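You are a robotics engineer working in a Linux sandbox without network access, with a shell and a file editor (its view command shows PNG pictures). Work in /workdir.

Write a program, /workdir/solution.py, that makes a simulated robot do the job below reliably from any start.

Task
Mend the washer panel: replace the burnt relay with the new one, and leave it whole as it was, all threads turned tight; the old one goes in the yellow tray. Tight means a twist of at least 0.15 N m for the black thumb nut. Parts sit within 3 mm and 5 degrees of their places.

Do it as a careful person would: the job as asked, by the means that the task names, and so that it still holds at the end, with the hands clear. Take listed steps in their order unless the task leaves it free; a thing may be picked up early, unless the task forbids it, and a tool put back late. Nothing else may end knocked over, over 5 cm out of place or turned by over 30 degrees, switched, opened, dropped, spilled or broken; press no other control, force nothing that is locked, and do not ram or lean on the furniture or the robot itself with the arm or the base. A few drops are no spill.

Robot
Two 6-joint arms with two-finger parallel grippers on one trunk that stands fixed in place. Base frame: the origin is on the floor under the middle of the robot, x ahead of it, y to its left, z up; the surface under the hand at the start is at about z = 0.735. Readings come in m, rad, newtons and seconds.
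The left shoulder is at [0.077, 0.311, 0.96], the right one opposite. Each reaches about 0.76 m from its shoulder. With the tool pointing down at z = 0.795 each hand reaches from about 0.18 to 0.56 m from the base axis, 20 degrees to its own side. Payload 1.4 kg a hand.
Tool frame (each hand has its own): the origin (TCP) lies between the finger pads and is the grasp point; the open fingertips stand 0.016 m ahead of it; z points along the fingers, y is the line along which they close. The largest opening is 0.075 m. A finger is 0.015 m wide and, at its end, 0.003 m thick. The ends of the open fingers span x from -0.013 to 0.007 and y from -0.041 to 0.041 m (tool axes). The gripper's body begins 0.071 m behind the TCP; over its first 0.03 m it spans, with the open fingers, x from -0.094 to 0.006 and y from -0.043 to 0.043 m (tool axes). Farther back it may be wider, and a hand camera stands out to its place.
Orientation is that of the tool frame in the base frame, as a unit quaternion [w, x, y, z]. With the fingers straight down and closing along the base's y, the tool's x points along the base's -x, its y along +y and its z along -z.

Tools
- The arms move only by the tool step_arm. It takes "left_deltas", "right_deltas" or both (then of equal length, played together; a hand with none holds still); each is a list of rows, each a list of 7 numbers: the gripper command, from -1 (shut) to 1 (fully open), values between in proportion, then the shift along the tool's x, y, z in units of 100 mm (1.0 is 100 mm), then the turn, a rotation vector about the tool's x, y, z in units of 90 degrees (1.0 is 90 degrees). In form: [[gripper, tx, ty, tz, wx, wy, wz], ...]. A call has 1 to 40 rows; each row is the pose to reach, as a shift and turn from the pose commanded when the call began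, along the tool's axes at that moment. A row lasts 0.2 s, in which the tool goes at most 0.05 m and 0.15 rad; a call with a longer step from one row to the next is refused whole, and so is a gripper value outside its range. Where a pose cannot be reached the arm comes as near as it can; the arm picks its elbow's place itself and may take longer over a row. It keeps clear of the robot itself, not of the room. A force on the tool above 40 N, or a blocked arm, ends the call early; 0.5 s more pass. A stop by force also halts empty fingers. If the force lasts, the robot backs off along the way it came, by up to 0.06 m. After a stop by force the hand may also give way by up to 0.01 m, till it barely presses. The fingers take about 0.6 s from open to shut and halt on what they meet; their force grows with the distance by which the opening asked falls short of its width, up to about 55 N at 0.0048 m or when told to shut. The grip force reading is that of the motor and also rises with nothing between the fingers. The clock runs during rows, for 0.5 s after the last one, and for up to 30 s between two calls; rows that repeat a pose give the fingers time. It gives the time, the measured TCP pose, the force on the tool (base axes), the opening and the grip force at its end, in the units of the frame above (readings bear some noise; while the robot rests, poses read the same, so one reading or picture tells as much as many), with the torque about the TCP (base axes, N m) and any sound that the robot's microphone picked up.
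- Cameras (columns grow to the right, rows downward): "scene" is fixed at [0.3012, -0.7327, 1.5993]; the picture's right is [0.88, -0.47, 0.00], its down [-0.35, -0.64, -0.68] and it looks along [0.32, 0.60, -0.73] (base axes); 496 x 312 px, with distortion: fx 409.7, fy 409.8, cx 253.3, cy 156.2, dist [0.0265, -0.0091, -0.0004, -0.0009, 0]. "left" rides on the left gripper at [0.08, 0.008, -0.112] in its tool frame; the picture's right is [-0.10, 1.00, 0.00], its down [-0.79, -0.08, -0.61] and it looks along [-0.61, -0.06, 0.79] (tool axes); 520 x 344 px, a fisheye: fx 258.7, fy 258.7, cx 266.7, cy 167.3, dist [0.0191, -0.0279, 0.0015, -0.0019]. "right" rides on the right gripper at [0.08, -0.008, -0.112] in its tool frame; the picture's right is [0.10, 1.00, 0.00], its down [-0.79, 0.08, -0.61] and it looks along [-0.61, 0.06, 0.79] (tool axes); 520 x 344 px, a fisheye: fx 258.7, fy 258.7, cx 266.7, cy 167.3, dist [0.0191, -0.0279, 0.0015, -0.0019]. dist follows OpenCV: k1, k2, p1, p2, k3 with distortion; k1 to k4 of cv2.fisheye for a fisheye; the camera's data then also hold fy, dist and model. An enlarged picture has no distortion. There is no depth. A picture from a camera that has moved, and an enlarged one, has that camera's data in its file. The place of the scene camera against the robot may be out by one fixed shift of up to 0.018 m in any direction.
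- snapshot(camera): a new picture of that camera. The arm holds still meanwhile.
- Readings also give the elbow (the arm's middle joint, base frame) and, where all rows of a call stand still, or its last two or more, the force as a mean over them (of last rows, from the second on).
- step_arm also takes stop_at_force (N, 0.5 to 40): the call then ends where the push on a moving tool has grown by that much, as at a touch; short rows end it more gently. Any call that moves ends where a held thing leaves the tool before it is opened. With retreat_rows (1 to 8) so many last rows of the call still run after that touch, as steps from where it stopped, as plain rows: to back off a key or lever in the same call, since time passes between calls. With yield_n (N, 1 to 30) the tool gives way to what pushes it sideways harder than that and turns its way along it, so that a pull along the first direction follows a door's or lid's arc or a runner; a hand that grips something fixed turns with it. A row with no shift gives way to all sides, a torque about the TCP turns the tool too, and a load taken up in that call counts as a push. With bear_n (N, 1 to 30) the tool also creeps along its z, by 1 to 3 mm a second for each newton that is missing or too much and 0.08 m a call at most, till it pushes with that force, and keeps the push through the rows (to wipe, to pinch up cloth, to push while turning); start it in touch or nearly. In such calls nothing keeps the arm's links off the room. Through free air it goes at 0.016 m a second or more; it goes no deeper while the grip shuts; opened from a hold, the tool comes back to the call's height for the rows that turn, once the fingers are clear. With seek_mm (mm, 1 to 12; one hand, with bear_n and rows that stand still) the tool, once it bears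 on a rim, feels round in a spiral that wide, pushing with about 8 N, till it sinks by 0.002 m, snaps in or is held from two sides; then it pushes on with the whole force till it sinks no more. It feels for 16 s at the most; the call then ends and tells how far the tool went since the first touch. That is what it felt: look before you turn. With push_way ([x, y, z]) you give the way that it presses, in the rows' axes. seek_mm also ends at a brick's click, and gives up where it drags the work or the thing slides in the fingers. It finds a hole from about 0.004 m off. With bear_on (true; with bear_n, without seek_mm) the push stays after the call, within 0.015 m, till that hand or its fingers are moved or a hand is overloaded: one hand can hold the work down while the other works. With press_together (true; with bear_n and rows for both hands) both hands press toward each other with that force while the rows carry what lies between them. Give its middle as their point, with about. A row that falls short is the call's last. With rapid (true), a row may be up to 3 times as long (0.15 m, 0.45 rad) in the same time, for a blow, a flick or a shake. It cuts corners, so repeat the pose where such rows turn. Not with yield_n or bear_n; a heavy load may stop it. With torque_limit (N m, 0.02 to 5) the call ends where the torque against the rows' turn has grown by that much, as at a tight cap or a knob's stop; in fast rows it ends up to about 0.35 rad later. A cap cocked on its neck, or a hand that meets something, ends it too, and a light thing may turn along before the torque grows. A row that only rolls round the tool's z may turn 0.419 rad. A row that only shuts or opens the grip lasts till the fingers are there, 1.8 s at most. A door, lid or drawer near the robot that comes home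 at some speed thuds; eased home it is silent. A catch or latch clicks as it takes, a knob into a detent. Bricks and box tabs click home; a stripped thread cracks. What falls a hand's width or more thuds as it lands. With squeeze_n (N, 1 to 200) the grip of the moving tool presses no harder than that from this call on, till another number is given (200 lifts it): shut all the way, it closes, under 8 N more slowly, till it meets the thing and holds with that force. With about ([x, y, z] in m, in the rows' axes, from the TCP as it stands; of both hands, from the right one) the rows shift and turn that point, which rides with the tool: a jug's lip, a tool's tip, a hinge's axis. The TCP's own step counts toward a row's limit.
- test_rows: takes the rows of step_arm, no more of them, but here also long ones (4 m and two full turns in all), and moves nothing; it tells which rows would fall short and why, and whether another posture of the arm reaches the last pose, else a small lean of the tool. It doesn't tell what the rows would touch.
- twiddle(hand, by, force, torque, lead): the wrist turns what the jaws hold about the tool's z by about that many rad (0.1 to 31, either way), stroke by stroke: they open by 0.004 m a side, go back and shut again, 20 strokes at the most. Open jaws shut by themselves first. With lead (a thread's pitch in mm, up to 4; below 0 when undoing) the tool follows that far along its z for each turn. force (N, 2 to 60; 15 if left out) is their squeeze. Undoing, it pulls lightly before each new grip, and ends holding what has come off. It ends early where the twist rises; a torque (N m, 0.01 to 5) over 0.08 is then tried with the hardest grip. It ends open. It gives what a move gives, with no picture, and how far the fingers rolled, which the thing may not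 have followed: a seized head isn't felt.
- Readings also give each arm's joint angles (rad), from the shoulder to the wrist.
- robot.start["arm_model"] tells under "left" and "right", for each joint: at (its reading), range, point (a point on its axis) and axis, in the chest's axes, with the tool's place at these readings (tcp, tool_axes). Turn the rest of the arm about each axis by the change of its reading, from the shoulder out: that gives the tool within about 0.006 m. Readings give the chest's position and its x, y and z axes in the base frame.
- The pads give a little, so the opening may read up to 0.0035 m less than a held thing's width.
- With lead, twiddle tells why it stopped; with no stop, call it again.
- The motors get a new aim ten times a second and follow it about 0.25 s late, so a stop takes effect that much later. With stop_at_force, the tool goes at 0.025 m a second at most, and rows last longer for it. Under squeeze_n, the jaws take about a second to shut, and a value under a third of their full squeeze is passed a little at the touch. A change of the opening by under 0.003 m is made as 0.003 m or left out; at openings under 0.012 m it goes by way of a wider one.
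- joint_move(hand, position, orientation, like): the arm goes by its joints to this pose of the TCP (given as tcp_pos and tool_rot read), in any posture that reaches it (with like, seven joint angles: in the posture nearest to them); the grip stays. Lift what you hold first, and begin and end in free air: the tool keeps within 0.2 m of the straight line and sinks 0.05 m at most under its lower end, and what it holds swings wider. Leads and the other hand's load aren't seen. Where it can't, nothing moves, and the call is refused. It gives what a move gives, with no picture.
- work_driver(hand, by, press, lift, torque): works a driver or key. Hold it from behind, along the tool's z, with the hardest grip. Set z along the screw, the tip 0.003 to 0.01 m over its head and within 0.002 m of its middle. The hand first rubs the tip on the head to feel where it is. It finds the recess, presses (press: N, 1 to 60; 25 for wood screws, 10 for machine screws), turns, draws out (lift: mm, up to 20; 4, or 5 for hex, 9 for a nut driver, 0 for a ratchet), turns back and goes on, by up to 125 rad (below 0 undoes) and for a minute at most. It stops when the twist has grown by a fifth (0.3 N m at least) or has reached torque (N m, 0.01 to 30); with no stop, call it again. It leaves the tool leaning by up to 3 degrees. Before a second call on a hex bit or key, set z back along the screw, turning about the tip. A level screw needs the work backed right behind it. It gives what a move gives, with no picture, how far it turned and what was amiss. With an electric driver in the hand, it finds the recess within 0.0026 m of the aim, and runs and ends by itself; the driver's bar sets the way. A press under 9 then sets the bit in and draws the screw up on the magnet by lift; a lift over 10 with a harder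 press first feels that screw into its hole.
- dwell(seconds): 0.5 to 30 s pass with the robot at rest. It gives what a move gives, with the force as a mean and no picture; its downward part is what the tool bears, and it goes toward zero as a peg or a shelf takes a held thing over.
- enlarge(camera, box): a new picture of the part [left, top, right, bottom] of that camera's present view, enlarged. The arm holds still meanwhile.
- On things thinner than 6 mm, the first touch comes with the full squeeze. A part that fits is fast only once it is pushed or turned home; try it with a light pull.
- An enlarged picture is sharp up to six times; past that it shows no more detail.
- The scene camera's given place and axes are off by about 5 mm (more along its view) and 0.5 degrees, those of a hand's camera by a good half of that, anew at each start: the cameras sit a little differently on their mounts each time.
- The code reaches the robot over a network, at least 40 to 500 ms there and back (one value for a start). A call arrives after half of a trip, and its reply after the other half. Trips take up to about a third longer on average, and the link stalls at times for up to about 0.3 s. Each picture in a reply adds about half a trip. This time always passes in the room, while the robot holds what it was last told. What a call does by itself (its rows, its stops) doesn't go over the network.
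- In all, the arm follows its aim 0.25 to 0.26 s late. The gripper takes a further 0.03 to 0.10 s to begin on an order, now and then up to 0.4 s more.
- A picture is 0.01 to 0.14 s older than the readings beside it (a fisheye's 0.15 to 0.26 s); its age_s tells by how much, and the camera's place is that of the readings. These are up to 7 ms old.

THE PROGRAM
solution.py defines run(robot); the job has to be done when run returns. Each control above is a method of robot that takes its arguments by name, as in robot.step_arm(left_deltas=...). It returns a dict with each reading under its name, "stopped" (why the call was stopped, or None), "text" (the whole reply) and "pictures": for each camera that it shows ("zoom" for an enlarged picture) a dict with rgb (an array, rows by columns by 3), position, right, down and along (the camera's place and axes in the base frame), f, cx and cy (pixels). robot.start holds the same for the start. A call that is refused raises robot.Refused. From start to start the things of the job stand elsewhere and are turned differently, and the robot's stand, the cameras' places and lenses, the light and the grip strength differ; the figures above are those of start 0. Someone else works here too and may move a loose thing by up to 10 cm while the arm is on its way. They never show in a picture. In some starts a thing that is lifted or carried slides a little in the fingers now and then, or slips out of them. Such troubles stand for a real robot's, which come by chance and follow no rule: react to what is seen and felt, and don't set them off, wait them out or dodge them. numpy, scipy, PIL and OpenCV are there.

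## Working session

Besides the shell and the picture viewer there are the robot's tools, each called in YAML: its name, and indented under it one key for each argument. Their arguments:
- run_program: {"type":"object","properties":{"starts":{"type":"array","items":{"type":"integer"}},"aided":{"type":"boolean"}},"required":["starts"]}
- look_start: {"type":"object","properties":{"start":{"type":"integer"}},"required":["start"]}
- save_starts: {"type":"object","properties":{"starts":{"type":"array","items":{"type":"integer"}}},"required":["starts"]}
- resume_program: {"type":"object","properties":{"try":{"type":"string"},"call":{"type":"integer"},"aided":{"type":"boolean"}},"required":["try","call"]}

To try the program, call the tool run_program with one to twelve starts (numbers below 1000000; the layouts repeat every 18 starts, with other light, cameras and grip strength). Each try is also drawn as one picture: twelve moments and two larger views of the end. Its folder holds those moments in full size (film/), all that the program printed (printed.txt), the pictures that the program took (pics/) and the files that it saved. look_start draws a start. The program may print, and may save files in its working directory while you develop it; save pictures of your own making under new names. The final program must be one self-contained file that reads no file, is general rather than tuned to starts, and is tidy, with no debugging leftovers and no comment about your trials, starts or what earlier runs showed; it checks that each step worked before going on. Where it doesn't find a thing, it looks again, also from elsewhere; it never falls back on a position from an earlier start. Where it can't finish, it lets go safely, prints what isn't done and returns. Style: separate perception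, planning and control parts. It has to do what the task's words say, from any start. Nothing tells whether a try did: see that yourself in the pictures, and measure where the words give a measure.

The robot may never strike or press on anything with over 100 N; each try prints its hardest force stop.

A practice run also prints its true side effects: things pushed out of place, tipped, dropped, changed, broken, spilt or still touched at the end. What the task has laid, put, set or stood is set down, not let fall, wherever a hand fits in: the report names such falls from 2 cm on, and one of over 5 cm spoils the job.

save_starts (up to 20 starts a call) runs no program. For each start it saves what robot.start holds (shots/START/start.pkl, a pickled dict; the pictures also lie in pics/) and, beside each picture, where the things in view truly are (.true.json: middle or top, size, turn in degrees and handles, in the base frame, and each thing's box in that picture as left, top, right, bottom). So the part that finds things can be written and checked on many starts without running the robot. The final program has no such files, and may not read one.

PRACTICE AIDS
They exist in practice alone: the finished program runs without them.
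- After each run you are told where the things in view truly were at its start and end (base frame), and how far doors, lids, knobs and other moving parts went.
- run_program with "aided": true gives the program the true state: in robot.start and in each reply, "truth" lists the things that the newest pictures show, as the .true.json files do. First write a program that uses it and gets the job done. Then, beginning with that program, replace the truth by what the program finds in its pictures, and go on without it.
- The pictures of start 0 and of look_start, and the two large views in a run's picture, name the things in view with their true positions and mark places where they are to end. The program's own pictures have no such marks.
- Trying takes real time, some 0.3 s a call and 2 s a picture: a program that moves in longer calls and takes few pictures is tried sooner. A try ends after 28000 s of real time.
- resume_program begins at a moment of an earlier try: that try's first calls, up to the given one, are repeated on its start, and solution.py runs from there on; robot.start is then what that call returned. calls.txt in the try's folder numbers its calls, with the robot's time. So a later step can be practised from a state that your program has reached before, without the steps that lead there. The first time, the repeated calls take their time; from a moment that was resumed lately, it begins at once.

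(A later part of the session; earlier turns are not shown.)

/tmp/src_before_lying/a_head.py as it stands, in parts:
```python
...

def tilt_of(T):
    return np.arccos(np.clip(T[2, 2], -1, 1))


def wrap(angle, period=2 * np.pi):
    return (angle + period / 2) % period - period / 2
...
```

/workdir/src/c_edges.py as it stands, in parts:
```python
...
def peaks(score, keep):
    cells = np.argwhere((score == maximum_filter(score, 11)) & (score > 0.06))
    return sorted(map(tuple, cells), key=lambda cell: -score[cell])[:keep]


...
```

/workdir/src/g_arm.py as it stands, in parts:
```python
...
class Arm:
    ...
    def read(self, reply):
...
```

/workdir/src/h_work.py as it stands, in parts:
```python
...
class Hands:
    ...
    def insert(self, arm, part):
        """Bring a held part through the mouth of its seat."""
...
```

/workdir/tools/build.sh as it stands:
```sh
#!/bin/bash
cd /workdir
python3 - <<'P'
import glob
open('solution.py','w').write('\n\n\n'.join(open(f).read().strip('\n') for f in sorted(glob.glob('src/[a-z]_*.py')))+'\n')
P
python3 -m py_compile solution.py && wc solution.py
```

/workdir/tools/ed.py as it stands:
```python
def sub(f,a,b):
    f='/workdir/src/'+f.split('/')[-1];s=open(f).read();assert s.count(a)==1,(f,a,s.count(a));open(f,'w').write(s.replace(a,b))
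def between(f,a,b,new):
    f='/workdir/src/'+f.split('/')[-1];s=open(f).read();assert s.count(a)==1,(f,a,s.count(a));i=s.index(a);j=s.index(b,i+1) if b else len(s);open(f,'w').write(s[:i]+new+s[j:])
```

View /tmp/m.png

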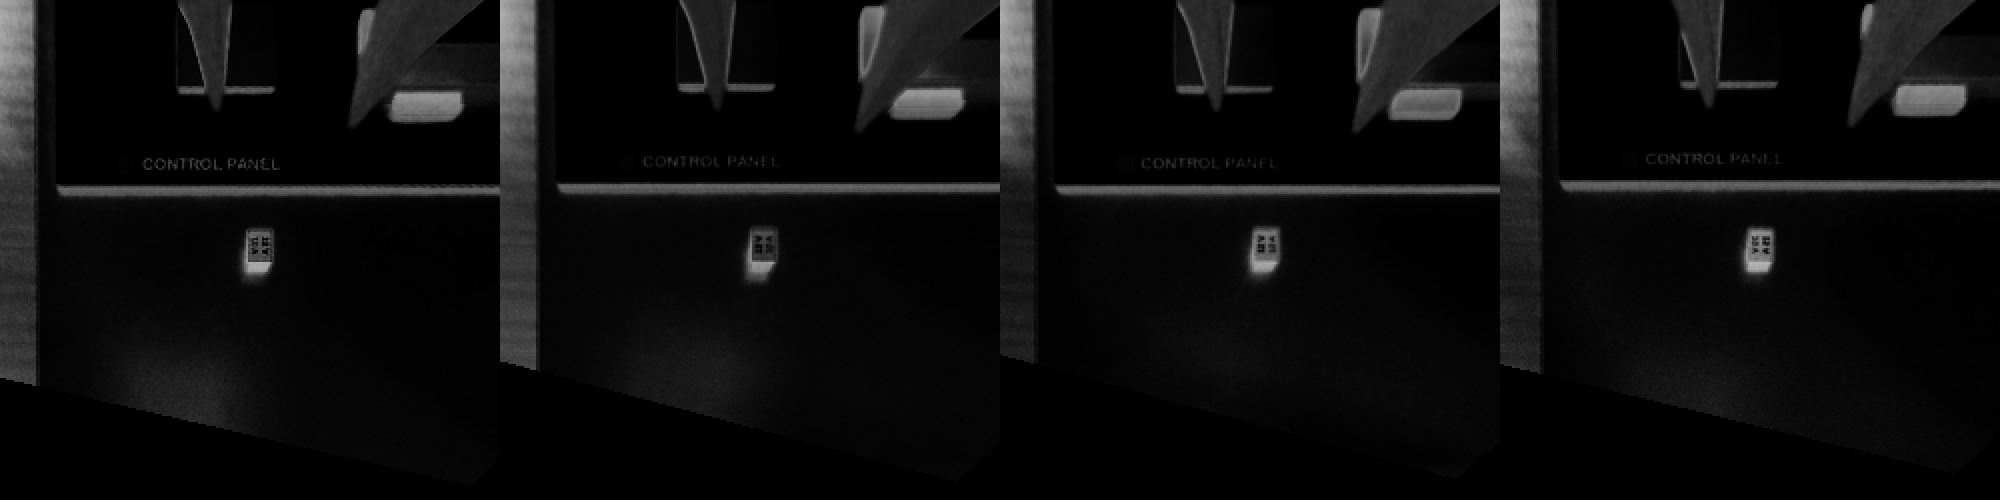

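```bash
cd /workdir; cat > /tmp/e.py <<'E'
import sys;sys.path.insert(0,'/workdir/tools')
from ed import *
between('c_edges.py','def peaks(score, keep):','def relay_print','''def peaks(score, keep):
    """The cells of the highest peaks; one near the middle counts for more."""
    cells, radius = np.argwhere((score == maximum_filter(score, 11)) & (score > 0.06)), len(score) / 2
    worth = score[tuple(cells.T)] / (1 + ((cells / radius - 1) ** 2).sum(1))
    return [tuple(cells[k]) for k in np.argsort(-worth)[:keep]]


''')
E
python3 /tmp/e.py; bash tools/build.sh; python3 - <<'E'
import ast,re
src=open('/workdir/solution.py').read();t=ast.parse(src)
names=set()
for n in ast.walk(t):
    if isinstance(n,(ast.FunctionDef,ast.ClassDef)): names.add(n.name)
for n in t.body:
    if isinstance(n,ast.Assign):
        for x in ast.walk(n.targets[0]):
            if isinstance(x,ast.Name): names.add(x.id)
    if isinstance(n,(ast.Import,ast.ImportFrom)):
        for a in n.names: names.add(a.asname or a.name)
print([n for n in names if len(re.findall(r'\b'+n+r'\b',src))<2])
print(max(map(len,src.splitlines())),sum(len(l)>120 for l in src.splitlines()))
E
```

```text
  2054  12618 101896 solution.py
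['tilt_of']
136 18
```

```bash
cd /workdir; python3 - <<'E'
import sys;sys.path.insert(0,'/workdir/tools')
from ed import *
sub('a_head.py','''def tilt_of(T):
    return np.arccos(np.clip(T[2, 2], -1, 1))


''','')
open('/workdir/dev/core.py','a').write('\ndef tilt_of(T): return np.arccos(np.clip(T[2,2],-1,1))\n')
E
bash tools/build.sh; cp solution.py /tmp/solution_v1.py
```

```text
  2050  12611 101832 solution.py
```

run_program:
  starts: [126,127,128,129,131,134,135,137,138,141,142,143]

```text
start 126: the program ran to its end; ended at 1364 s after 539 calls; force stops 0; side effects: none; picture: runs/040_start126/film.png
truly, at the start (base frame, m): white fascia middle [0.53, -0.015, 0.768], turned -90.0 degrees; new relay middle [0.541, 0.235, 0.758], turned 57.0 degrees; black thumb nut middle [0.53, 0.107, 0.787], turned -90.0 degrees; black thumb nut middle [0.53, -0.137, 0.787], turned -90.0 degrees; programme knob middle [0.53, -0.081, 0.789], turned -90.0 degrees; scrap top [0.569, -0.229, 0.748], turned 34.0 degrees; yellow towel middle [0.559, -0.487, 0.759], its own corners [[0.577, -0.403, 0.738], [0.633, -0.493, 0.74], [0.591, -0.637, 0.748], [0.582, -0.422, 0.775]], 24% lying open; blue t-shirt middle [0.576, 0.467, 0.781], its own corners (two of the hem, then the upper outer ends) [[0.619, 0.565, 0.737], [0.6, 0.533, 0.736], [0.536, 0.564, 0.766], [0.55, 0.563, 0.739]], the middle of its top edge [0.555, 0.408, 0.814], 12% lying open; yellow tray middle [0.569, -0.229, 0.755], turned 34.0 degrees
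truly, at the end (base frame, m): white fascia middle [0.532, -0.015, 0.768], turned -90.0 degrees; black thumb nut middle [0.532, 0.107, 0.787], turned -98.0 degrees; black thumb nut middle [0.53, -0.137, 0.787], turned -105.0 degrees; programme knob middle [0.531, -0.081, 0.789], turned -90.0 degrees; burnt relay middle [0.571, -0.228, 0.756], turned -91.0 degrees; scrap top [0.57, -0.229, 0.748], turned 34.0 degrees; blue t-shirt middle [0.576, 0.467, 0.781], its own corners (two of the hem, then the upper outer ends) [[0.619, 0.565, 0.737], [0.6, 0.533, 0.736], [0.536, 0.564, 0.766], [0.55, 0.563, 0.739]], the middle of its top edge [0.555, 0.408, 0.814], 12% lying open; yellow tray middle [0.57, -0.229, 0.755], turned 34.0 degrees; yellow towel middle [0.559, -0.487, 0.759], its own corners [[0.577, -0.403, 0.738], [0.633, -0.493, 0.74], [0.591, -0.637, 0.748], [0.582, -0.422, 0.775]], 24% lying open; control panel housing middle [0.531, -0.015, 0.768], turned -90.0 degrees; panel kit board middle [0.531, -0.015, 0.743], turned -90.0 degrees
The panel is mended.

start 127: the program ran to its end; ended at 1343 s after 565 calls; force stops 0; side effects: none; picture: runs/040_start127/film.png
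truly, at the start (base frame, m): white fascia middle [0.53, 0.085, 0.768], turned -90.0 degrees; new relay middle [0.477, 0.386, 0.752], turned -54.0 degrees; black thumb nut middle [0.53, 0.207, 0.787], turned -90.0 degrees; black thumb nut middle [0.53, -0.037, 0.787], turned -90.0 degrees; programme knob middle [0.53, 0.019, 0.789], turned -90.0 degrees; scrap top [0.53, -0.17, 0.748], turned -90.0 degrees; control panel housing middle [0.53, 0.085, 0.768], turned -90.0 degrees; panel kit board middle [0.53, 0.085, 0.743], turned -90.0 degrees; yellow tray middle [0.53, -0.17, 0.755], turned -90.0 degrees
truly, at the end (base frame, m): white fascia middle [0.531, 0.082, 0.768], turned -90.0 degrees; new relay middle [0.531, 0.165, 0.763], turned -90.0 degrees; black thumb nut middle [0.531, 0.205, 0.787], turned -106.0 degrees; black thumb nut middle [0.529, -0.039, 0.787], turned -68.0 degrees; programme knob middle [0.53, 0.017, 0.789], turned -90.0 degrees; burnt relay middle [0.531, -0.169, 0.756], turned -92.0 degrees; scrap top [0.53, -0.172, 0.748], turned -90.0 degrees; yellow towel middle [0.559, -0.387, 0.759], its own corners [[0.577, -0.303, 0.738], [0.633, -0.393, 0.74], [0.591, -0.537, 0.748], [0.582, -0.322, 0.775]], 24% lying open; yellow tray middle [0.53, -0.172, 0.755], turned -90.0 degrees; control panel housing middle [0.53, 0.083, 0.768], turned -90.0 degrees; panel kit board middle [0.53, 0.083, 0.743], turned -90.0 degrees; blue t-shirt middle [0.576, 0.567, 0.781], its own corners (two of the hem, then the upper outer ends) [[0.619, 0.665, 0.737], [0.6, 0.633, 0.736], [0.536, 0.664, 0.766], [0.55, 0.663, 0.739]], the middle of its top edge [0.555, 0.508, 0.814], 12% lying open; insulating tape middle [0.65, -0.64, 0.969], turned 0.0 degrees
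The panel is mended.

start 128: the program ran to its end; ended at 1350 s after 560 calls; force stops 0; side effects: none; picture: runs/040_start128/film.png
truly, at the start (base frame, m): white fascia middle [0.48, -0.065, 0.768], turned -90.0 degrees; new relay middle [0.441, 0.206, 0.752], turned 112.0 degrees; black thumb nut middle [0.48, 0.057, 0.787], turned -90.0 degrees; black thumb nut middle [0.48, -0.187, 0.787], turned -90.0 degrees; programme knob middle [0.48, -0.131, 0.789], turned -90.0 degrees; scrap top [0.464, -0.276, 0.748], turned 70.0 degrees; yellow tray middle [0.464, -0.276, 0.755], turned 70.0 degrees; blue t-shirt middle [0.526, 0.417, 0.781], its own corners (two of the hem, then the upper outer ends) [[0.569, 0.515, 0.737], [0.55, 0.483, 0.736], [0.486, 0.514, 0.766], [0.5, 0.513, 0.739]], the middle of its top edge [0.505, 0.358, 0.814], 12% lying open; control panel housing middle [0.48, -0.065, 0.768], turned -90.0 degrees; panel kit board middle [0.48, -0.065, 0.743], turned -90.0 degrees; yellow towel middle [0.509, -0.537, 0.759], its own corners [[0.527, -0.453, 0.738], [0.583, -0.543, 0.74], [0.541, -0.687, 0.748], [0.532, -0.472, 0.775]], 24% lying open
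truly, at the end (base frame, m): white fascia middle [0.482, -0.066, 0.768], turned -90.0 degrees; new relay middle [0.482, 0.017, 0.763], turned -90.0 degrees; black thumb nut middle [0.482, 0.057, 0.787], turned -104.0 degrees; black thumb nut middle [0.481, -0.187, 0.787], turned -99.0 degrees; programme knob middle [0.481, -0.131, 0.789], turned -91.0 degrees; burnt relay middle [0.465, -0.276, 0.756], turned -90.0 degrees; scrap top [0.465, -0.276, 0.748], turned 70.0 degrees; yellow tray middle [0.465, -0.276, 0.755], turned 70.0 degrees; blue t-shirt middle [0.526, 0.417, 0.781], its own corners (two of the hem, then the upper outer ends) [[0.569, 0.515, 0.737], [0.55, 0.483, 0.736], [0.486, 0.514, 0.766], [0.5, 0.513, 0.739]], the middle of its top edge [0.505, 0.358, 0.814], 12% lying open; yellow towel middle [0.509, -0.537, 0.759], its own corners [[0.527, -0.453, 0.738], [0.583, -0.543, 0.74], [0.541, -0.687, 0.748], [0.532, -0.472, 0.775]], 24% lying open; control panel housing middle [0.481, -0.065, 0.768], turned -90.0 degrees; panel kit board middle [0.481, -0.065, 0.743], turned -90.0 degrees
The panel is mended.

start 129: the program ran to its end; ended at 1463 s after 575 calls; force stops 0; side effects: none; picture: runs/040_start129/film.png
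truly, at the start (base frame, m): white fascia middle [0.53, -0.015, 0.768], turned -90.0 degrees; new relay middle [0.437, 0.226, 0.743], turned 67.0 degrees; black thumb nut middle [0.53, 0.107, 0.787], turned -90.0 degrees; black thumb nut middle [0.53, -0.137, 0.787], turned -90.0 degrees; programme knob middle [0.53, -0.081, 0.789], turned -90.0 degrees; scrap top [0.559, -0.227, 0.748], turned 121.0 degrees; yellow tray middle [0.559, -0.227, 0.755], turned 121.0 degrees; control panel housing middle [0.53, -0.015, 0.768], turned -90.0 degrees; panel kit board middle [0.53, -0.015, 0.743], turned -90.0 degrees; blue t-shirt middle [0.576, 0.467, 0.781], its own corners (two of the hem, then the upper outer ends) [[0.619, 0.565, 0.737], [0.6, 0.533, 0.736], [0.536, 0.564, 0.766], [0.55, 0.563, 0.739]], the middle of its top edge [0.555, 0.408, 0.814], 12% lying open; yellow towel middle [0.559, -0.487, 0.759], its own corners [[0.577, -0.403, 0.738], [0.633, -0.493, 0.74], [0.591, -0.637, 0.748], [0.582, -0.422, 0.775]], 24% lying open
truly, at the end (base frame, m): white fascia middle [0.532, -0.016, 0.768], turned -90.0 degrees; new relay middle [0.532, 0.067, 0.763], turned -90.0 degrees; black thumb nut middle [0.532, 0.107, 0.787], turned -108.0 degrees; black thumb nut middle [0.531, -0.137, 0.787], turned -118.0 degrees; programme knob middle [0.531, -0.081, 0.789], turned -90.0 degrees; burnt relay middle [0.561, -0.226, 0.756], turned -90.0 degrees; scrap top [0.56, -0.227, 0.748], turned 120.0 degrees; yellow tray middle [0.56, -0.227, 0.755], turned 120.0 degrees; blue t-shirt middle [0.576, 0.467, 0.781], its own corners (two of the hem, then the upper outer ends) [[0.619, 0.565, 0.737], [0.6, 0.533, 0.736], [0.536, 0.564, 0.766], [0.55, 0.563, 0.739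]], the middle of its top edge [0.555, 0.408, 0.814], 12% lying open; yellow towel middle [0.559, -0.487, 0.759], its own corners [[0.577, -0.403, 0.738], [0.633, -0.493, 0.74], [0.591, -0.637, 0.748], [0.582, -0.422, 0.775]], 24% lying open; control panel housing middle [0.531, -0.015, 0.768], turned -90.0 degrees; panel kit board middle [0.531, -0.015, 0.743], turned -90.0 degrees
The panel is mended.

start 131: the program ran to its end; ended at 1368 s after 540 calls; force stops 0; side effects: none; picture: runs/040_start131/film.png
truly, at the start (base frame, m): white fascia middle [0.53, -0.065, 0.768], turned -90.0 degrees; new relay middle [0.484, 0.254, 0.752], turned -125.0 degrees; black thumb nut middle [0.53, 0.057, 0.787], turned -90.0 degrees; black thumb nut middle [0.53, -0.187, 0.787], turned -90.0 degrees; programme knob middle [0.53, -0.131, 0.789], turned -90.0 degrees; scrap top [0.53, -0.32, 0.748], turned -90.0 degrees; control panel housing middle [0.53, -0.065, 0.768], turned -90.0 degrees; panel kit board middle [0.53, -0.065, 0.743], turned -90.0 degrees; blue t-shirt middle [0.576, 0.417, 0.781], its own corners (two of the hem, then the upper outer ends) [[0.619, 0.515, 0.737], [0.6, 0.483, 0.736], [0.536, 0.514, 0.766], [0.55, 0.513, 0.739]], the middle of its top edge [0.555, 0.358, 0.814], 12% lying open; yellow tray middle [0.53, -0.32, 0.755], turned -90.0 degrees
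truly, at the end (base frame, m): white fascia middle [0.531, -0.065, 0.768], turned -90.0 degrees; new relay middle [0.531, 0.017, 0.763], turned -90.0 degrees; black thumb nut middle [0.532, 0.057, 0.787], turned -76.0 degrees; black thumb nut middle [0.53, -0.187, 0.787], turned -111.0 degrees; programme knob middle [0.531, -0.131, 0.789], turned -90.0 degrees; burnt relay middle [0.531, -0.32, 0.756], turned -91.0 degrees; scrap top [0.531, -0.32, 0.748], turned -90.0 degrees; yellow tray middle [0.531, -0.32, 0.755], turned -90.0 degrees; blue t-shirt middle [0.576, 0.417, 0.781], its own corners (two of the hem, then the upper outer ends) [[0.619, 0.515, 0.737], [0.6, 0.483, 0.736], [0.536, 0.514, 0.766], [0.55, 0.513, 0.739]], the middle of its top edge [0.555, 0.358, 0.814], 12% lying open; yellow towel middle [0.559, -0.537, 0.759], its own corners [[0.577, -0.453, 0.738], [0.633, -0.543, 0.74], [0.591, -0.687, 0.748], [0.582, -0.472, 0.775]], 24% lying open; control panel housing middle [0.531, -0.065, 0.768], turned -90.0 degrees; panel kit board middle [0.531, -0.065, 0.743], turned -90.0 degrees
The panel is mended.

start 134: the program ran to its end; ended at 807 s after 356 calls; force stops 0; side effects: none; picture: runs/040_start134/film.png
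truly, at the start (base frame, m): white fascia middle [0.48, 0.035, 0.768], turned -90.0 degrees; new relay middle [0.475, 0.36, 0.752], turned -125.0 degrees; black thumb nut middle [0.48, 0.157, 0.787], turned -90.0 degrees; black thumb nut middle [0.48, -0.087, 0.787], turned -90.0 degrees; programme knob middle [0.48, -0.031, 0.789], turned -90.0 degrees; scrap top [0.501, -0.181, 0.748], turned 95.0 degrees; yellow tray middle [0.501, -0.181, 0.755], turned 95.0 degrees; control panel housing middle [0.48, 0.035, 0.768], turned -90.0 degrees; panel kit board middle [0.48, 0.035, 0.743], turned -90.0 degrees; blue t-shirt middle [0.526, 0.517, 0.781], its own corners (two of the hem, then the upper outer ends) [[0.569, 0.615, 0.737], [0.55, 0.583, 0.736], [0.486, 0.614, 0.766], [0.5, 0.613, 0.739]], the middle of its top edge [0.505, 0.458, 0.814], 12% lying open; yellow towel middle [0.509, -0.437, 0.759], its own corners [[0.527, -0.353, 0.738], [0.583, -0.443, 0.74], [0.541, -0.587, 0.748], [0.532, -0.372, 0.775]], 24% lying open
truly, at the end (base frame, m): amber splash hood middle [0.354, 0.12, 0.746], turned -90.0 degrees; white fascia middle [0.275, 0.036, 0.747], turned -90.0 degrees; new relay middle [0.476, 0.36, 0.752], turned -125.0 degrees; black thumb nut middle [0.353, 0.186, 0.742], turned -82.0 degrees; black thumb nut middle [0.353, -0.115, 0.742], turned -90.0 degrees; programme knob middle [0.354, -0.026, 0.744], turned -90.0 degrees; burnt relay middle [0.499, -0.181, 0.756], turned -90.0 degrees; scrap top [0.502, -0.181, 0.748], turned 95.0 degrees; yellow towel middle [0.509, -0.437, 0.759], its own corners [[0.527, -0.353, 0.738], [0.583, -0.443, 0.74], [0.541, -0.587, 0.748], [0.532, -0.372, 0.775]], 24% lying open; yellow tray middle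 [0.502, -0.181, 0.755], turned 95.0 degrees; blue t-shirt middle [0.526, 0.517, 0.781], its own corners (two of the hem, then the upper outer ends) [[0.569, 0.615, 0.737], [0.55, 0.583, 0.736], [0.486, 0.614, 0.766], [0.5, 0.613, 0.739]], the middle of its top edge [0.505, 0.458, 0.814], 12% lying open; panel kit board middle [0.481, 0.035, 0.743], turned -90.0 degrees; control panel housing middle [0.481, 0.034, 0.768], turned -90.0 degrees
Trouble: the new relay could not be approached
Trouble: the new relay could not be approached
Trouble: the new relay could not be approached
Trouble: the new relay could not be approached
Not done: plug the new relay in; put the hood back; put the fascia back; do the left nut up; do the right nut up; push the knob on; draw the hands back.

start 135: the program ran to its end; ended at 1125 s after 500 calls; force stops 0; side effects: none; picture: runs/040_start135/film.png
truly, at the start (base frame, m): white fascia middle [0.48, -0.015, 0.768], turned -90.0 degrees; new relay middle [0.43, 0.197, 0.752], turned -21.0 degrees; black thumb nut middle [0.48, 0.107, 0.787], turned -90.0 degrees; black thumb nut middle [0.48, -0.137, 0.787], turned -90.0 degrees; programme knob middle [0.48, -0.081, 0.789], turned -90.0 degrees; scrap top [0.48, -0.27, 0.748], turned -90.0 degrees; control panel housing middle [0.48, -0.015, 0.768], turned -90.0 degrees; panel kit board middle [0.48, -0.015, 0.743], turned -90.0 degrees; yellow towel middle [0.509, -0.487, 0.759], its own corners [[0.527, -0.403, 0.738], [0.583, -0.493, 0.74], [0.541, -0.637, 0.748], [0.532, -0.422, 0.775]], 24% lying open; yellow tray middle [0.48, -0.27, 0.755], turned -90.0 degrees; blue t-shirt middle [0.526, 0.467, 0.781], its own corners (two of the hem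, then the upper outer ends) [[0.569, 0.565, 0.737], [0.55, 0.533, 0.736], [0.486, 0.564, 0.766], [0.5, 0.563, 0.739]], the middle of its top edge [0.505, 0.408, 0.814], 12% lying open; insulating tape middle [0.6, -0.74, 0.969], turned 0.0 degrees
truly, at the end (base frame, m): white fascia middle [0.482, -0.016, 0.768], turned -90.0 degrees; new relay middle [0.481, 0.067, 0.763], turned -91.0 degrees; black thumb nut middle [0.482, 0.107, 0.787], turned -108.0 degrees; black thumb nut middle [0.48, -0.137, 0.787], turned -100.0 degrees; programme knob middle [0.481, -0.081, 0.789], turned -90.0 degrees; burnt relay middle [0.478, -0.27, 0.756], turned -90.0 degrees; scrap top [0.481, -0.27, 0.748], turned -90.0 degrees; yellow tray middle [0.481, -0.27, 0.755], turned -90.0 degrees; blue t-shirt middle [0.526, 0.467, 0.781], its own corners (two of the hem, then the upper outer ends) [[0.569, 0.565, 0.737], [0.55, 0.533, 0.736], [0.486, 0.564, 0.766], [0.5, 0.563, 0.739]], the middle of its top edge [0.505, 0.408, 0.814], 12% lying open; yellow towel middle [0.509, -0.487, 0.759], its own corners [[0.527, -0.403, 0.738], [0.583, -0.493, 0.74], [0.541, -0.637, 0.748], [0.532, -0.422, 0.775]], 24% lying open; control panel housing middle [0.481, -0.015, 0.768], turned -90.0 degrees; panel kit board middle [0.481, -0.015, 0.743], turned -90.0 degrees
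The panel is mended.

start 137: the program ran to its end; ended at 1238 s after 552 calls; force stops 0; side effects: none; picture: runs/040_start137/film.png
truly, at the start (base frame, m): white fascia middle [0.53, -0.015, 0.768], turned -90.0 degrees; new relay middle [0.432, 0.278, 0.743], turned -107.0 degrees; black thumb nut middle [0.53, 0.107, 0.787], turned -90.0 degrees; black thumb nut middle [0.53, -0.137, 0.787], turned -90.0 degrees; programme knob middle [0.53, -0.081, 0.789], turned -90.0 degrees; scrap top [0.546, -0.233, 0.748], turned -74.0 degrees; yellow tray middle [0.546, -0.233, 0.755], turned -74.0 degrees; control panel housing middle [0.53, -0.015, 0.768], turned -90.0 degrees; panel kit board middle [0.53, -0.015, 0.743], turned -90.0 degrees; blue t-shirt middle [0.576, 0.467, 0.781], its own corners (two of the hem, then the upper outer ends) [[0.619, 0.565, 0.737], [0.6, 0.533, 0.736], [0.536, 0.564, 0.766], [0.55, 0.563, 0.739]], the middle of its top edge [0.555, 0.408, 0.814], 12% lying open
truly, at the end (base frame, m): white fascia middle [0.531, -0.016, 0.768], turned -90.0 degrees; new relay middle [0.531, 0.067, 0.763], turned -91.0 degrees; black thumb nut middle [0.531, 0.107, 0.787], turned -120.0 degrees; black thumb nut middle [0.53, -0.137, 0.787], turned -122.0 degrees; programme knob middle [0.53, -0.081, 0.789], turned -89.0 degrees; burnt relay middle [0.548, -0.233, 0.756], turned -90.0 degrees; scrap top [0.547, -0.233, 0.748], turned -74.0 degrees; yellow tray middle [0.547, -0.233, 0.755], turned -74.0 degrees; blue t-shirt middle [0.576, 0.467, 0.781], its own corners (two of the hem, then the upper outer ends) [[0.619, 0.565, 0.737], [0.6, 0.533, 0.736], [0.536, 0.564, 0.766], [0.55, 0.563, 0.739]],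 the middle of its top edge [0.555, 0.408, 0.814], 12% lying open; yellow towel middle [0.559, -0.487, 0.759], its own corners [[0.577, -0.403, 0.738], [0.633, -0.493, 0.74], [0.591, -0.637, 0.748], [0.582, -0.422, 0.775]], 24% lying open; control panel housing middle [0.531, -0.015, 0.768], turned -90.0 degrees; panel kit board middle [0.53, -0.015, 0.743], turned -90.0 degrees
The panel is mended.

start 138: the program ran to its end; ended at 1217 s after 565 calls; force stops 0; side effects: none; picture: runs/040_start138/film.png
truly, at the start (base frame, m): white fascia middle [0.48, -0.015, 0.768], turned -90.0 degrees; new relay middle [0.385, 0.229, 0.743], turned 75.0 degrees; black thumb nut middle [0.48, 0.107, 0.787], turned -90.0 degrees; black thumb nut middle [0.48, -0.137, 0.787], turned -90.0 degrees; programme knob middle [0.48, -0.081, 0.789], turned -90.0 degrees; scrap top [0.458, -0.234, 0.748], turned 23.0 degrees; blue t-shirt middle [0.526, 0.467, 0.781], its own corners (two of the hem, then the upper outer ends) [[0.569, 0.565, 0.737], [0.55, 0.533, 0.736], [0.486, 0.564, 0.766], [0.5, 0.563, 0.739]], the middle of its top edge [0.505, 0.408, 0.814], 12% lying open; yellow towel middle [0.509, -0.487, 0.759], its own corners [[0.527, -0.403, 0.738], [0.583, -0.493, 0.74], [0.541, -0.637, 0.748], [0.532, -0.422, 0.775]], 24% lying open; yellow tray middle [0.458, -0.234, 0.755], turned 23.0 degrees; insulating tape middle [0.6, -0.74, 0.969], turned 0.0 degrees
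truly, at the end (base frame, m): white fascia middle [0.481, -0.015, 0.768], turned -90.0 degrees; new relay middle [0.481, 0.067, 0.763], turned -90.0 degrees; black thumb nut middle [0.481, 0.107, 0.787], turned -108.0 degrees; black thumb nut middle [0.481, -0.137, 0.787], turned -93.0 degrees; programme knob middle [0.481, -0.081, 0.789], turned -90.0 degrees; burnt relay middle [0.459, -0.232, 0.756], turned -90.0 degrees; scrap top [0.459, -0.234, 0.748], turned 23.0 degrees; yellow tray middle [0.459, -0.234, 0.755], turned 23.0 degrees; blue t-shirt middle [0.526, 0.467, 0.781], its own corners (two of the hem, then the upper outer ends) [[0.569, 0.565, 0.737], [0.55, 0.533, 0.736], [0.486, 0.564, 0.766], [0.5, 0.563, 0.739]], the middle of its top edge [0.505, 0.408, 0.814], 12% lying open; yellow towel middle [0.509, -0.487, 0.759], its own corners [[0.527, -0.403, 0.738], [0.583, -0.493, 0.74], [0.541, -0.637, 0.748], [0.532, -0.422, 0.775]], 24% lying open; control panel housing middle [0.481, -0.015, 0.768], turned -90.0 degrees; panel kit board middle [0.481, -0.015, 0.743], turned -90.0 degrees
Trouble: the new relay lies on another face
Trouble: the new relay lies on another face
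The panel is mended.

start 141: the program ran to its end; ended at 1152 s after 516 calls; force stops 0; side effects: none; picture: runs/040_start141/film.png
truly, at the start (base frame, m): white fascia middle [0.48, -0.065, 0.768], turned -90.0 degrees; new relay middle [0.49, 0.225, 0.752], turned 12.0 degrees; black thumb nut middle [0.48, 0.057, 0.787], turned -90.0 degrees; black thumb nut middle [0.48, -0.187, 0.787], turned -90.0 degrees; programme knob middle [0.48, -0.131, 0.789], turned -90.0 degrees; scrap top [0.48, -0.32, 0.748], turned -90.0 degrees; yellow tray middle [0.48, -0.32, 0.755], turned -90.0 degrees; control panel housing middle [0.48, -0.065, 0.768], turned -90.0 degrees; panel kit board middle [0.48, -0.065, 0.743], turned -90.0 degrees; blue t-shirt middle [0.526, 0.417, 0.781], its own corners (two of the hem, then the upper outer ends) [[0.569, 0.515, 0.737], [0.55, 0.483, 0.736], [0.486, 0.514, 0.766], [0.5, 0.513, 0.739]], the middle of its top edge [0.505, 0.358, 0.814], 12% lying open; yellow towel middle [0.509, -0.537, 0.759], its own corners [[0.527, -0.453, 0.738], [0.583, -0.543, 0.74], [0.541, -0.687, 0.748], [0.532, -0.472, 0.775]], 24% lying open; control panel leaflet middle [0.759, -0.301, 0.868], turned -85.0 degrees
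truly, at the end (base frame, m): white fascia middle [0.481, -0.065, 0.768], turned -90.0 degrees; new relay middle [0.481, 0.017, 0.763], turned -90.0 degrees; black thumb nut middle [0.481, 0.057, 0.787], turned -111.0 degrees; black thumb nut middle [0.48, -0.187, 0.787], turned -109.0 degrees; programme knob middle [0.48, -0.131, 0.789], turned -91.0 degrees; burnt relay middle [0.483, -0.326, 0.756], turned -91.0 degrees; scrap top [0.481, -0.32, 0.748], turned -90.0 degrees; yellow tray middle [0.481, -0.32, 0.755], turned -90.0 degrees; blue t-shirt middle [0.526, 0.417, 0.781], its own corners (two of the hem, then the upper outer ends) [[0.569, 0.515, 0.737], [0.55, 0.483, 0.736], [0.486, 0.514, 0.766], [0.5, 0.513, 0.739]], the middle of its top edge [0.505, 0.358, 0.814], 12% lying open; yellow towel middle [0.509, -0.537, 0.759], its own corners [[0.527, -0.453, 0.738], [0.583, -0.543, 0.74], [0.541, -0.687, 0.748], [0.532, -0.472, 0.775]], 24% lying open; control panel housing middle [0.481, -0.065, 0.768], turned -90.0 degrees; panel kit board middle [0.481, -0.065, 0.743], turned -90.0 degrees
The panel is mended.

start 142: the program ran to its end; ended at 1486 s after 703 calls; force stops 0; side effects: none; picture: runs/040_start142/film.png
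truly, at the start (base frame, m): white fascia middle [0.48, 0.035, 0.768], turned -90.0 degrees; new relay middle [0.467, 0.314, 0.752], turned -174.0 degrees; black thumb nut middle [0.48, 0.157, 0.787], turned -90.0 degrees; black thumb nut middle [0.48, -0.087, 0.787], turned -90.0 degrees; programme knob middle [0.48, -0.031, 0.789], turned -90.0 degrees; scrap top [0.48, -0.22, 0.748], turned -90.0 degrees; control panel housing middle [0.48, 0.035, 0.768], turned -90.0 degrees; panel kit board middle [0.48, 0.035, 0.743], turned -90.0 degrees; yellow towel middle [0.509, -0.437, 0.759], its own corners [[0.527, -0.353, 0.738], [0.583, -0.443, 0.74], [0.541, -0.587, 0.748], [0.532, -0.372, 0.775]], 24% lying open; yellow tray middle [0.48, -0.22, 0.755], turned -90.0 degrees; insulating tape middle [0.6, -0.69, 0.969], turned 0.0 degrees; blue t-shirt middle [0.526, 0.517, 0.781], its own corners (two of the hem, then the upper outer ends) [[0.569, 0.615, 0.737], [0.55, 0.583, 0.736], [0.486, 0.614, 0.766], [0.5, 0.613, 0.739]], the middle of its top edge [0.505, 0.458, 0.814], 12% lying open
truly, at the end (base frame, m): white fascia middle [0.482, 0.036, 0.768], turned -90.0 degrees; new relay middle [0.481, 0.117, 0.763], turned -90.0 degrees; black thumb nut middle [0.482, 0.157, 0.787], turned -136.0 degrees; black thumb nut middle [0.48, -0.087, 0.787], turned -117.0 degrees; programme knob middle [0.481, -0.031, 0.789], turned -90.0 degrees; burnt relay middle [0.478, -0.218, 0.756], turned -91.0 degrees; scrap top [0.481, -0.22, 0.748], turned -90.0 degrees; yellow tray middle [0.481, -0.22, 0.755], turned -90.0 degrees; yellow towel middle [0.509, -0.437, 0.759], its own corners [[0.527, -0.353, 0.738], [0.583, -0.443, 0.74], [0.541, -0.587, 0.748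], [0.532, -0.372, 0.775]], 24% lying open; blue t-shirt middle [0.526, 0.517, 0.781], its own corners (two of the hem, then the upper outer ends) [[0.569, 0.615, 0.737], [0.55, 0.583, 0.736], [0.486, 0.614, 0.766], [0.5, 0.613, 0.739]], the middle of its top edge [0.505, 0.458, 0.814], 12% lying open; control panel housing middle [0.481, 0.035, 0.768], turned -90.0 degrees; panel kit board middle [0.481, 0.035, 0.743], turned -90.0 degrees; control panel leaflet middle [0.732, -0.264, 0.868], turned -94.0 degrees
Trouble: the left hand has lost what it held
Trouble: the fascia could not be approached
The panel is mended.

start 143: the program ran to its end; ended at 1390 s after 564 calls; force stops 0; side effects: none; picture: runs/040_start143/film.png
truly, at the start (base frame, m): white fascia middle [0.48, -0.015, 0.768], turned -90.0 degrees; new relay middle [0.367, 0.245, 0.743], turned 18.0 degrees; black thumb nut middle [0.48, 0.107, 0.787], turned -90.0 degrees; black thumb nut middle [0.48, -0.137, 0.787], turned -90.0 degrees; programme knob middle [0.48, -0.081, 0.789], turned -90.0 degrees; scrap top [0.48, -0.27, 0.748], turned -90.0 degrees; control panel housing middle [0.48, -0.015, 0.768], turned -90.0 degrees; panel kit board middle [0.48, -0.015, 0.743], turned -90.0 degrees; yellow tray middle [0.48, -0.27, 0.755], turned -90.0 degrees; control panel leaflet middle [0.706, -0.248, 0.868], turned -86.0 degrees; blue t-shirt middle [0.526, 0.467, 0.781], its own corners (two of the hem, then the upper outer ends) [[0.569, 0.565, 0.737], [0.55, 0.533, 0.736], [0.486, 0.564, 0.766], [0.5, 0.563, 0.739]], the middle of its top edge [0.505, 0.408, 0.814], 12% lying open
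truly, at the end (base frame, m): white fascia middle [0.481, -0.015, 0.768], turned -90.0 degrees; new relay middle [0.482, 0.067, 0.763], turned -90.0 degrees; black thumb nut middle [0.482, 0.107, 0.787], turned -113.0 degrees; black thumb nut middle [0.48, -0.137, 0.787], turned -107.0 degrees; programme knob middle [0.481, -0.081, 0.789], turned -90.0 degrees; burnt relay middle [0.485, -0.27, 0.756], turned -91.0 degrees; scrap top [0.481, -0.27, 0.748], turned -90.0 degrees; yellow tray middle [0.481, -0.27, 0.755], turned -90.0 degrees; blue t-shirt middle [0.526, 0.467, 0.781], its own corners (two of the hem, then the upper outer ends) [[0.569, 0.565, 0.737], [0.55, 0.533, 0.736], [0.486, 0.564, 0.766], [0.5, 0.563, 0.739]], the middle of its top edge [0.505, 0.408, 0.814], 12% lying open; yellow towel middle [0.509, -0.487, 0.759], its own corners [[0.527, -0.403, 0.738], [0.583, -0.493, 0.74], [0.541, -0.637, 0.748], [0.532, -0.422, 0.775]], 24% lying open; control panel housing middle [0.481, -0.015, 0.768], turned -90.0 degrees; panel kit board middle [0.481, -0.015, 0.743], turned -90.0 degrees; control panel leaflet middle [0.706, -0.248, 0.868], turned -86.0 degrees
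The panel is mended.
```

```bash
cd /workdir; ls runs/040_start134 runs/040_start134/pics | head -30; ls runs/040_start134/pics | wc -l; tail -n 120 runs/040_start134/calls.txt | cut -c1-170 | head -60
```

```text
runs/040_start134:
calls.txt
film
film.png
pics
printed.txt
solution.py

runs/040_start134/pics:
000_left.json
000_left.png
000_right.json
000_right.png
000_scene.json
000_scene.png
004_zoom.json
004_zoom.png
006_zoom.json
006_zoom.png
010_zoom.json
010_zoom.png
013_zoom.json
013_zoom.png
017_zoom.json
017_zoom.png
018_zoom.json
018_zoom.png
023_zoom.json
023_zoom.png
024_zoom.json
200
237 574.2 s enlarge
238 574.5 s enlarge
239 580.6 s step_arm
240 584.2 s step_arm
241 585.2 s dwell
242 585.3 s enlarge
243 585.6 s enlarge
244 593.1 s step_arm
245 594.2 s dwell
246 594.2 s enlarge
247 594.4 s enlarge
248 600.6 s step_arm
249 601.6 s dwell
250 601.7 s enlarge
251 602.0 s enlarge
252 609.1 s step_arm
253 610.2 s dwell
254 610.3 s enlarge
255 610.5 s enlarge
256 616.6 s step_arm
257 617.7 s dwell
258 617.7 s enlarge
259 618.0 s enlarge
260 625.4 s step_arm
261 626.4 s dwell
262 626.5 s enlarge
263 626.7 s enlarge
264 632.9 s step_arm
265 633.9 s dwell
266 634.0 s enlarge
267 634.3 s enlarge
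268 636.2 s step_arm
269 637.1 s step_arm
270 639.5 s step_arm
271 640.5 s step_arm
272 647.2 s step_arm
273 648.2 s dwell
274 648.3 s enlarge
275 648.5 s enlarge
276 654.6 s step_arm
277 655.7 s dwell
278 655.7 s enlarge
279 656.1 s enlarge
280 663.6 s step_arm
281 664.6 s dwell
282 664.7 s enlarge
283 664.9 s enlarge
284 671.0 s step_arm
285 672.1 s dwell
286 672.1 s enlarge
287 672.5 s enlarge
288 679.9 s step_arm
289 681.0 s dwell
290 681.0 s enlarge
291 681.2 s enlarge
292 687.4 s step_arm
293 688.4 s dwell
294 688.5 s enlarge
295 688.8 s enlarge
296 690.6 s step_arm
```

View /workdir/runs/040_start134/film.png

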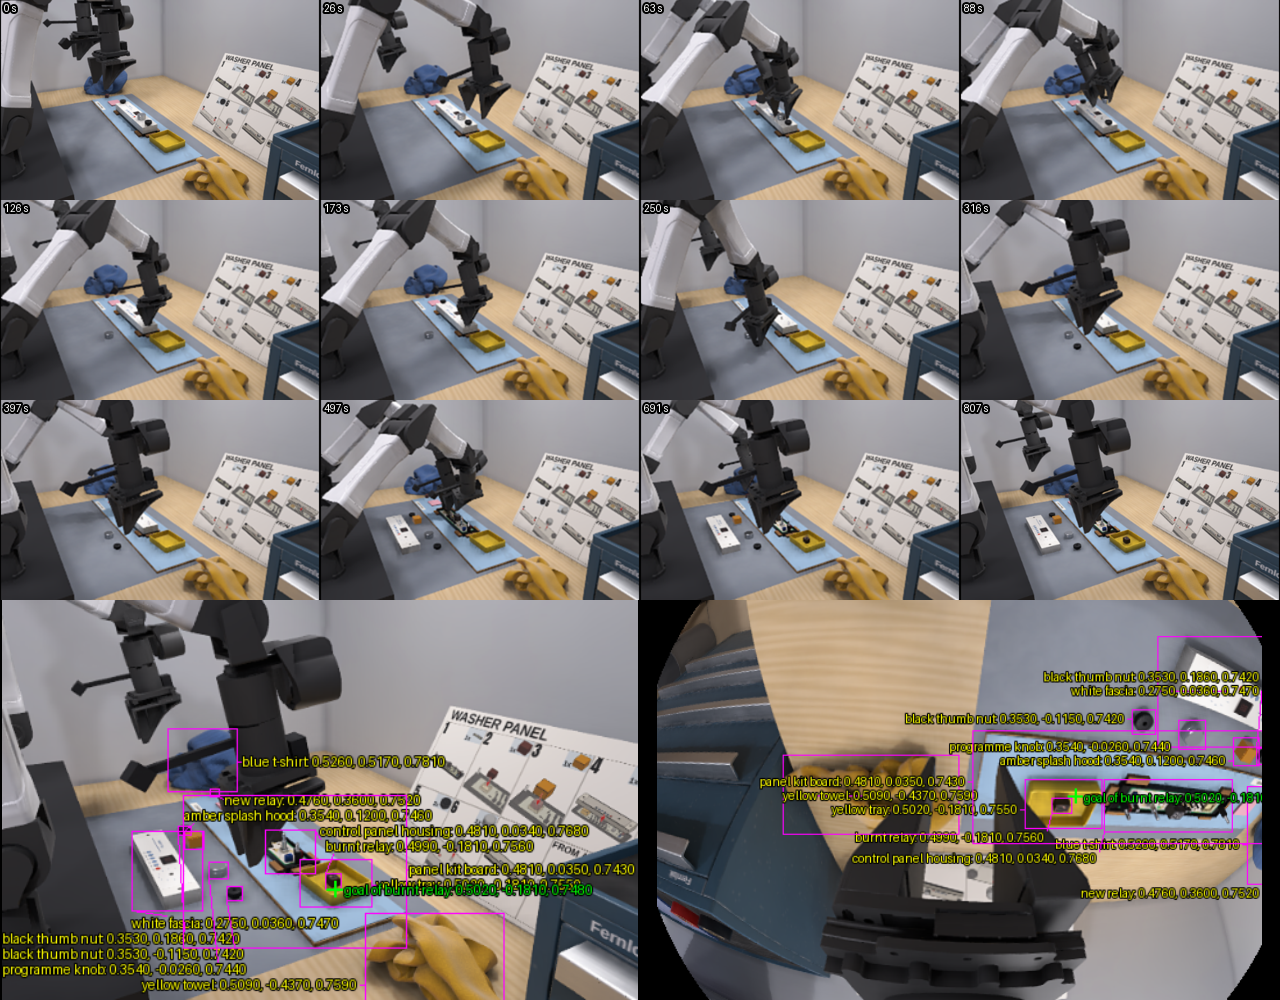

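```bash
cd /workdir; cat > /tmp/pp.py <<'E'
import sys,cv2,glob,numpy as np
run=sys.argv[1];ims=[]
for n in sys.argv[2:]:
    f=f'/workdir/runs/{run}/pics/{int(n):03d}_zoom.png';im=cv2.imread(f)
    if im is None: continue
    im=cv2.resize(im,(400,400),interpolation=cv2.INTER_AREA);cv2.putText(im,n,(5,20),0,.6,(0,255,255),2);ims.append(im)
while len(ims)%4: ims.append(ims[0]*0)
cv2.imwrite('/tmp/m.png',np.vstack([np.hstack(ims[i:i+4]) for i in range(0,len(ims),4)]))
E
ls runs/040_start134/pics | grep png | tr '\n' ' '; python3 /tmp/pp.py 040_start134 17 18 242 243 246 247 250 251 254 255 258 259
```

```text
000_left.png 000_right.png 000_scene.png 004_zoom.png 006_zoom.png 010_zoom.png 013_zoom.png 017_zoom.png 018_zoom.png 023_zoom.png 024_zoom.png 030_zoom.png 031_zoom.png 035_zoom.png 036_zoom.png 045_zoom.png 067_zoom.png 068_zoom.png 080_zoom.png 081_zoom.png 112_zoom.png 113_zoom.png 116_zoom.png 117_zoom.png 126_zoom.png 127_zoom.png 138_zoom.png 139_zoom.png 169_zoom.png 170_zoom.png 173_zoom.png 174_zoom.png 182_zoom.png 183_zoom.png 191_zoom.png 205_zoom.png 206_zoom.png 216_zoom.png 217_zoom.png 226_zoom.png 227_zoom.png 234_zoom.png 250_zoom.png 251_zoom.png 262_zoom.png 263_zoom.png 271_zoom.png 272_zoom.png 279_zoom.png 280_zoom.png 285_zoom.png 286_zoom.png 289_zoom.png 290_zoom.png 293_zoom.png 294_zoom.png 297_zoom.png 298_zoom.png 302_zoom.png 303_zoom.png 306_zoom.png 307_zoom.png 310_zoom.png 311_zoom.png 318_zoom.png 319_zoom.png 323_zoom.png 324_zoom.png 327_zoom.png 328_zoom.png 331_zoom.png 332_zoom.png 335_zoom.png 336_zoom.png 339_zoom.png 340_zoom.png 348_zoom.png 349_zoom.png 352_zoom.png 353_zoom.png 356_zoom.png 357_zoom.png 360_zoom.png 361_zoom.png 365_zoom.png 366_zoom.png 369_zoom.png 370_zoom.png 377_zoom.png 378_zoom.png 381_zoom.png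 382_zoom.png 386_zoom.png 387_zoom.png 390_zoom.png 391_zoom.png 394_zoom.png 395_zoom.png 398_zoom.png 399_zoom.png [ WARN:0@0.040] global loadsave.cpp:275 findDecoder imread_('/workdir/runs/040_start134/pics/242_zoom.png'): can't open/read file: check file path/integrity
[ WARN:0@0.040] global loadsave.cpp:275 findDecoder imread_('/workdir/runs/040_start134/pics/243_zoom.png'): can't open/read file: check file path/integrity
[ WARN:0@0.040] global loadsave.cpp:275 findDecoder imread_('/workdir/runs/040_start134/pics/246_zoom.png'): can't open/read file: check file path/integrity
[ WARN:0@0.040] global loadsave.cpp:275 findDecoder imread_('/workdir/runs/040_start134/pics/247_zoom.png'): can't open/read file: check file path/integrity
[ WARN:0@0.064] global loadsave.cpp:275 findDecoder imread_('/workdir/runs/040_start134/pics/254_zoom.png'): can't open/read file: check file path/integrity
[ WARN:0@0.064] global loadsave.cpp:275 findDecoder imread_('/workdir/runs/040_start134/pics/255_zoom.png'): can't open/read file: check file path/integrity
[ WARN:0@0.064] global loadsave.cpp:275 findDecoder imread_('/workdir/runs/040_start134/pics/258_zoom.png'): can't open/read file: check file path/integrity
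[ WARN:0@0.064] global loadsave.cpp:275 findDecoder imread_('/workdir/runs/040_start134/pics/259_zoom.png'): can't open/read file: check file path/integrity
```

View /tmp/m.png

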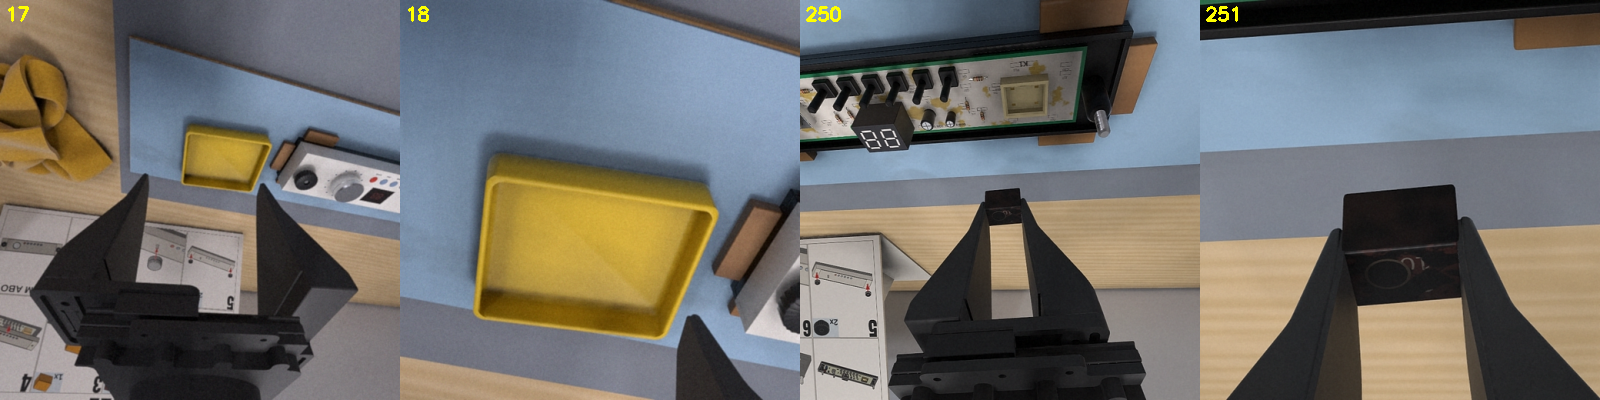

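```bash
cd /workdir; python3 /tmp/pp.py 040_start134 23 24 279 280 285 286 289 290 293 294 297 298
```

```text
(no output)
```

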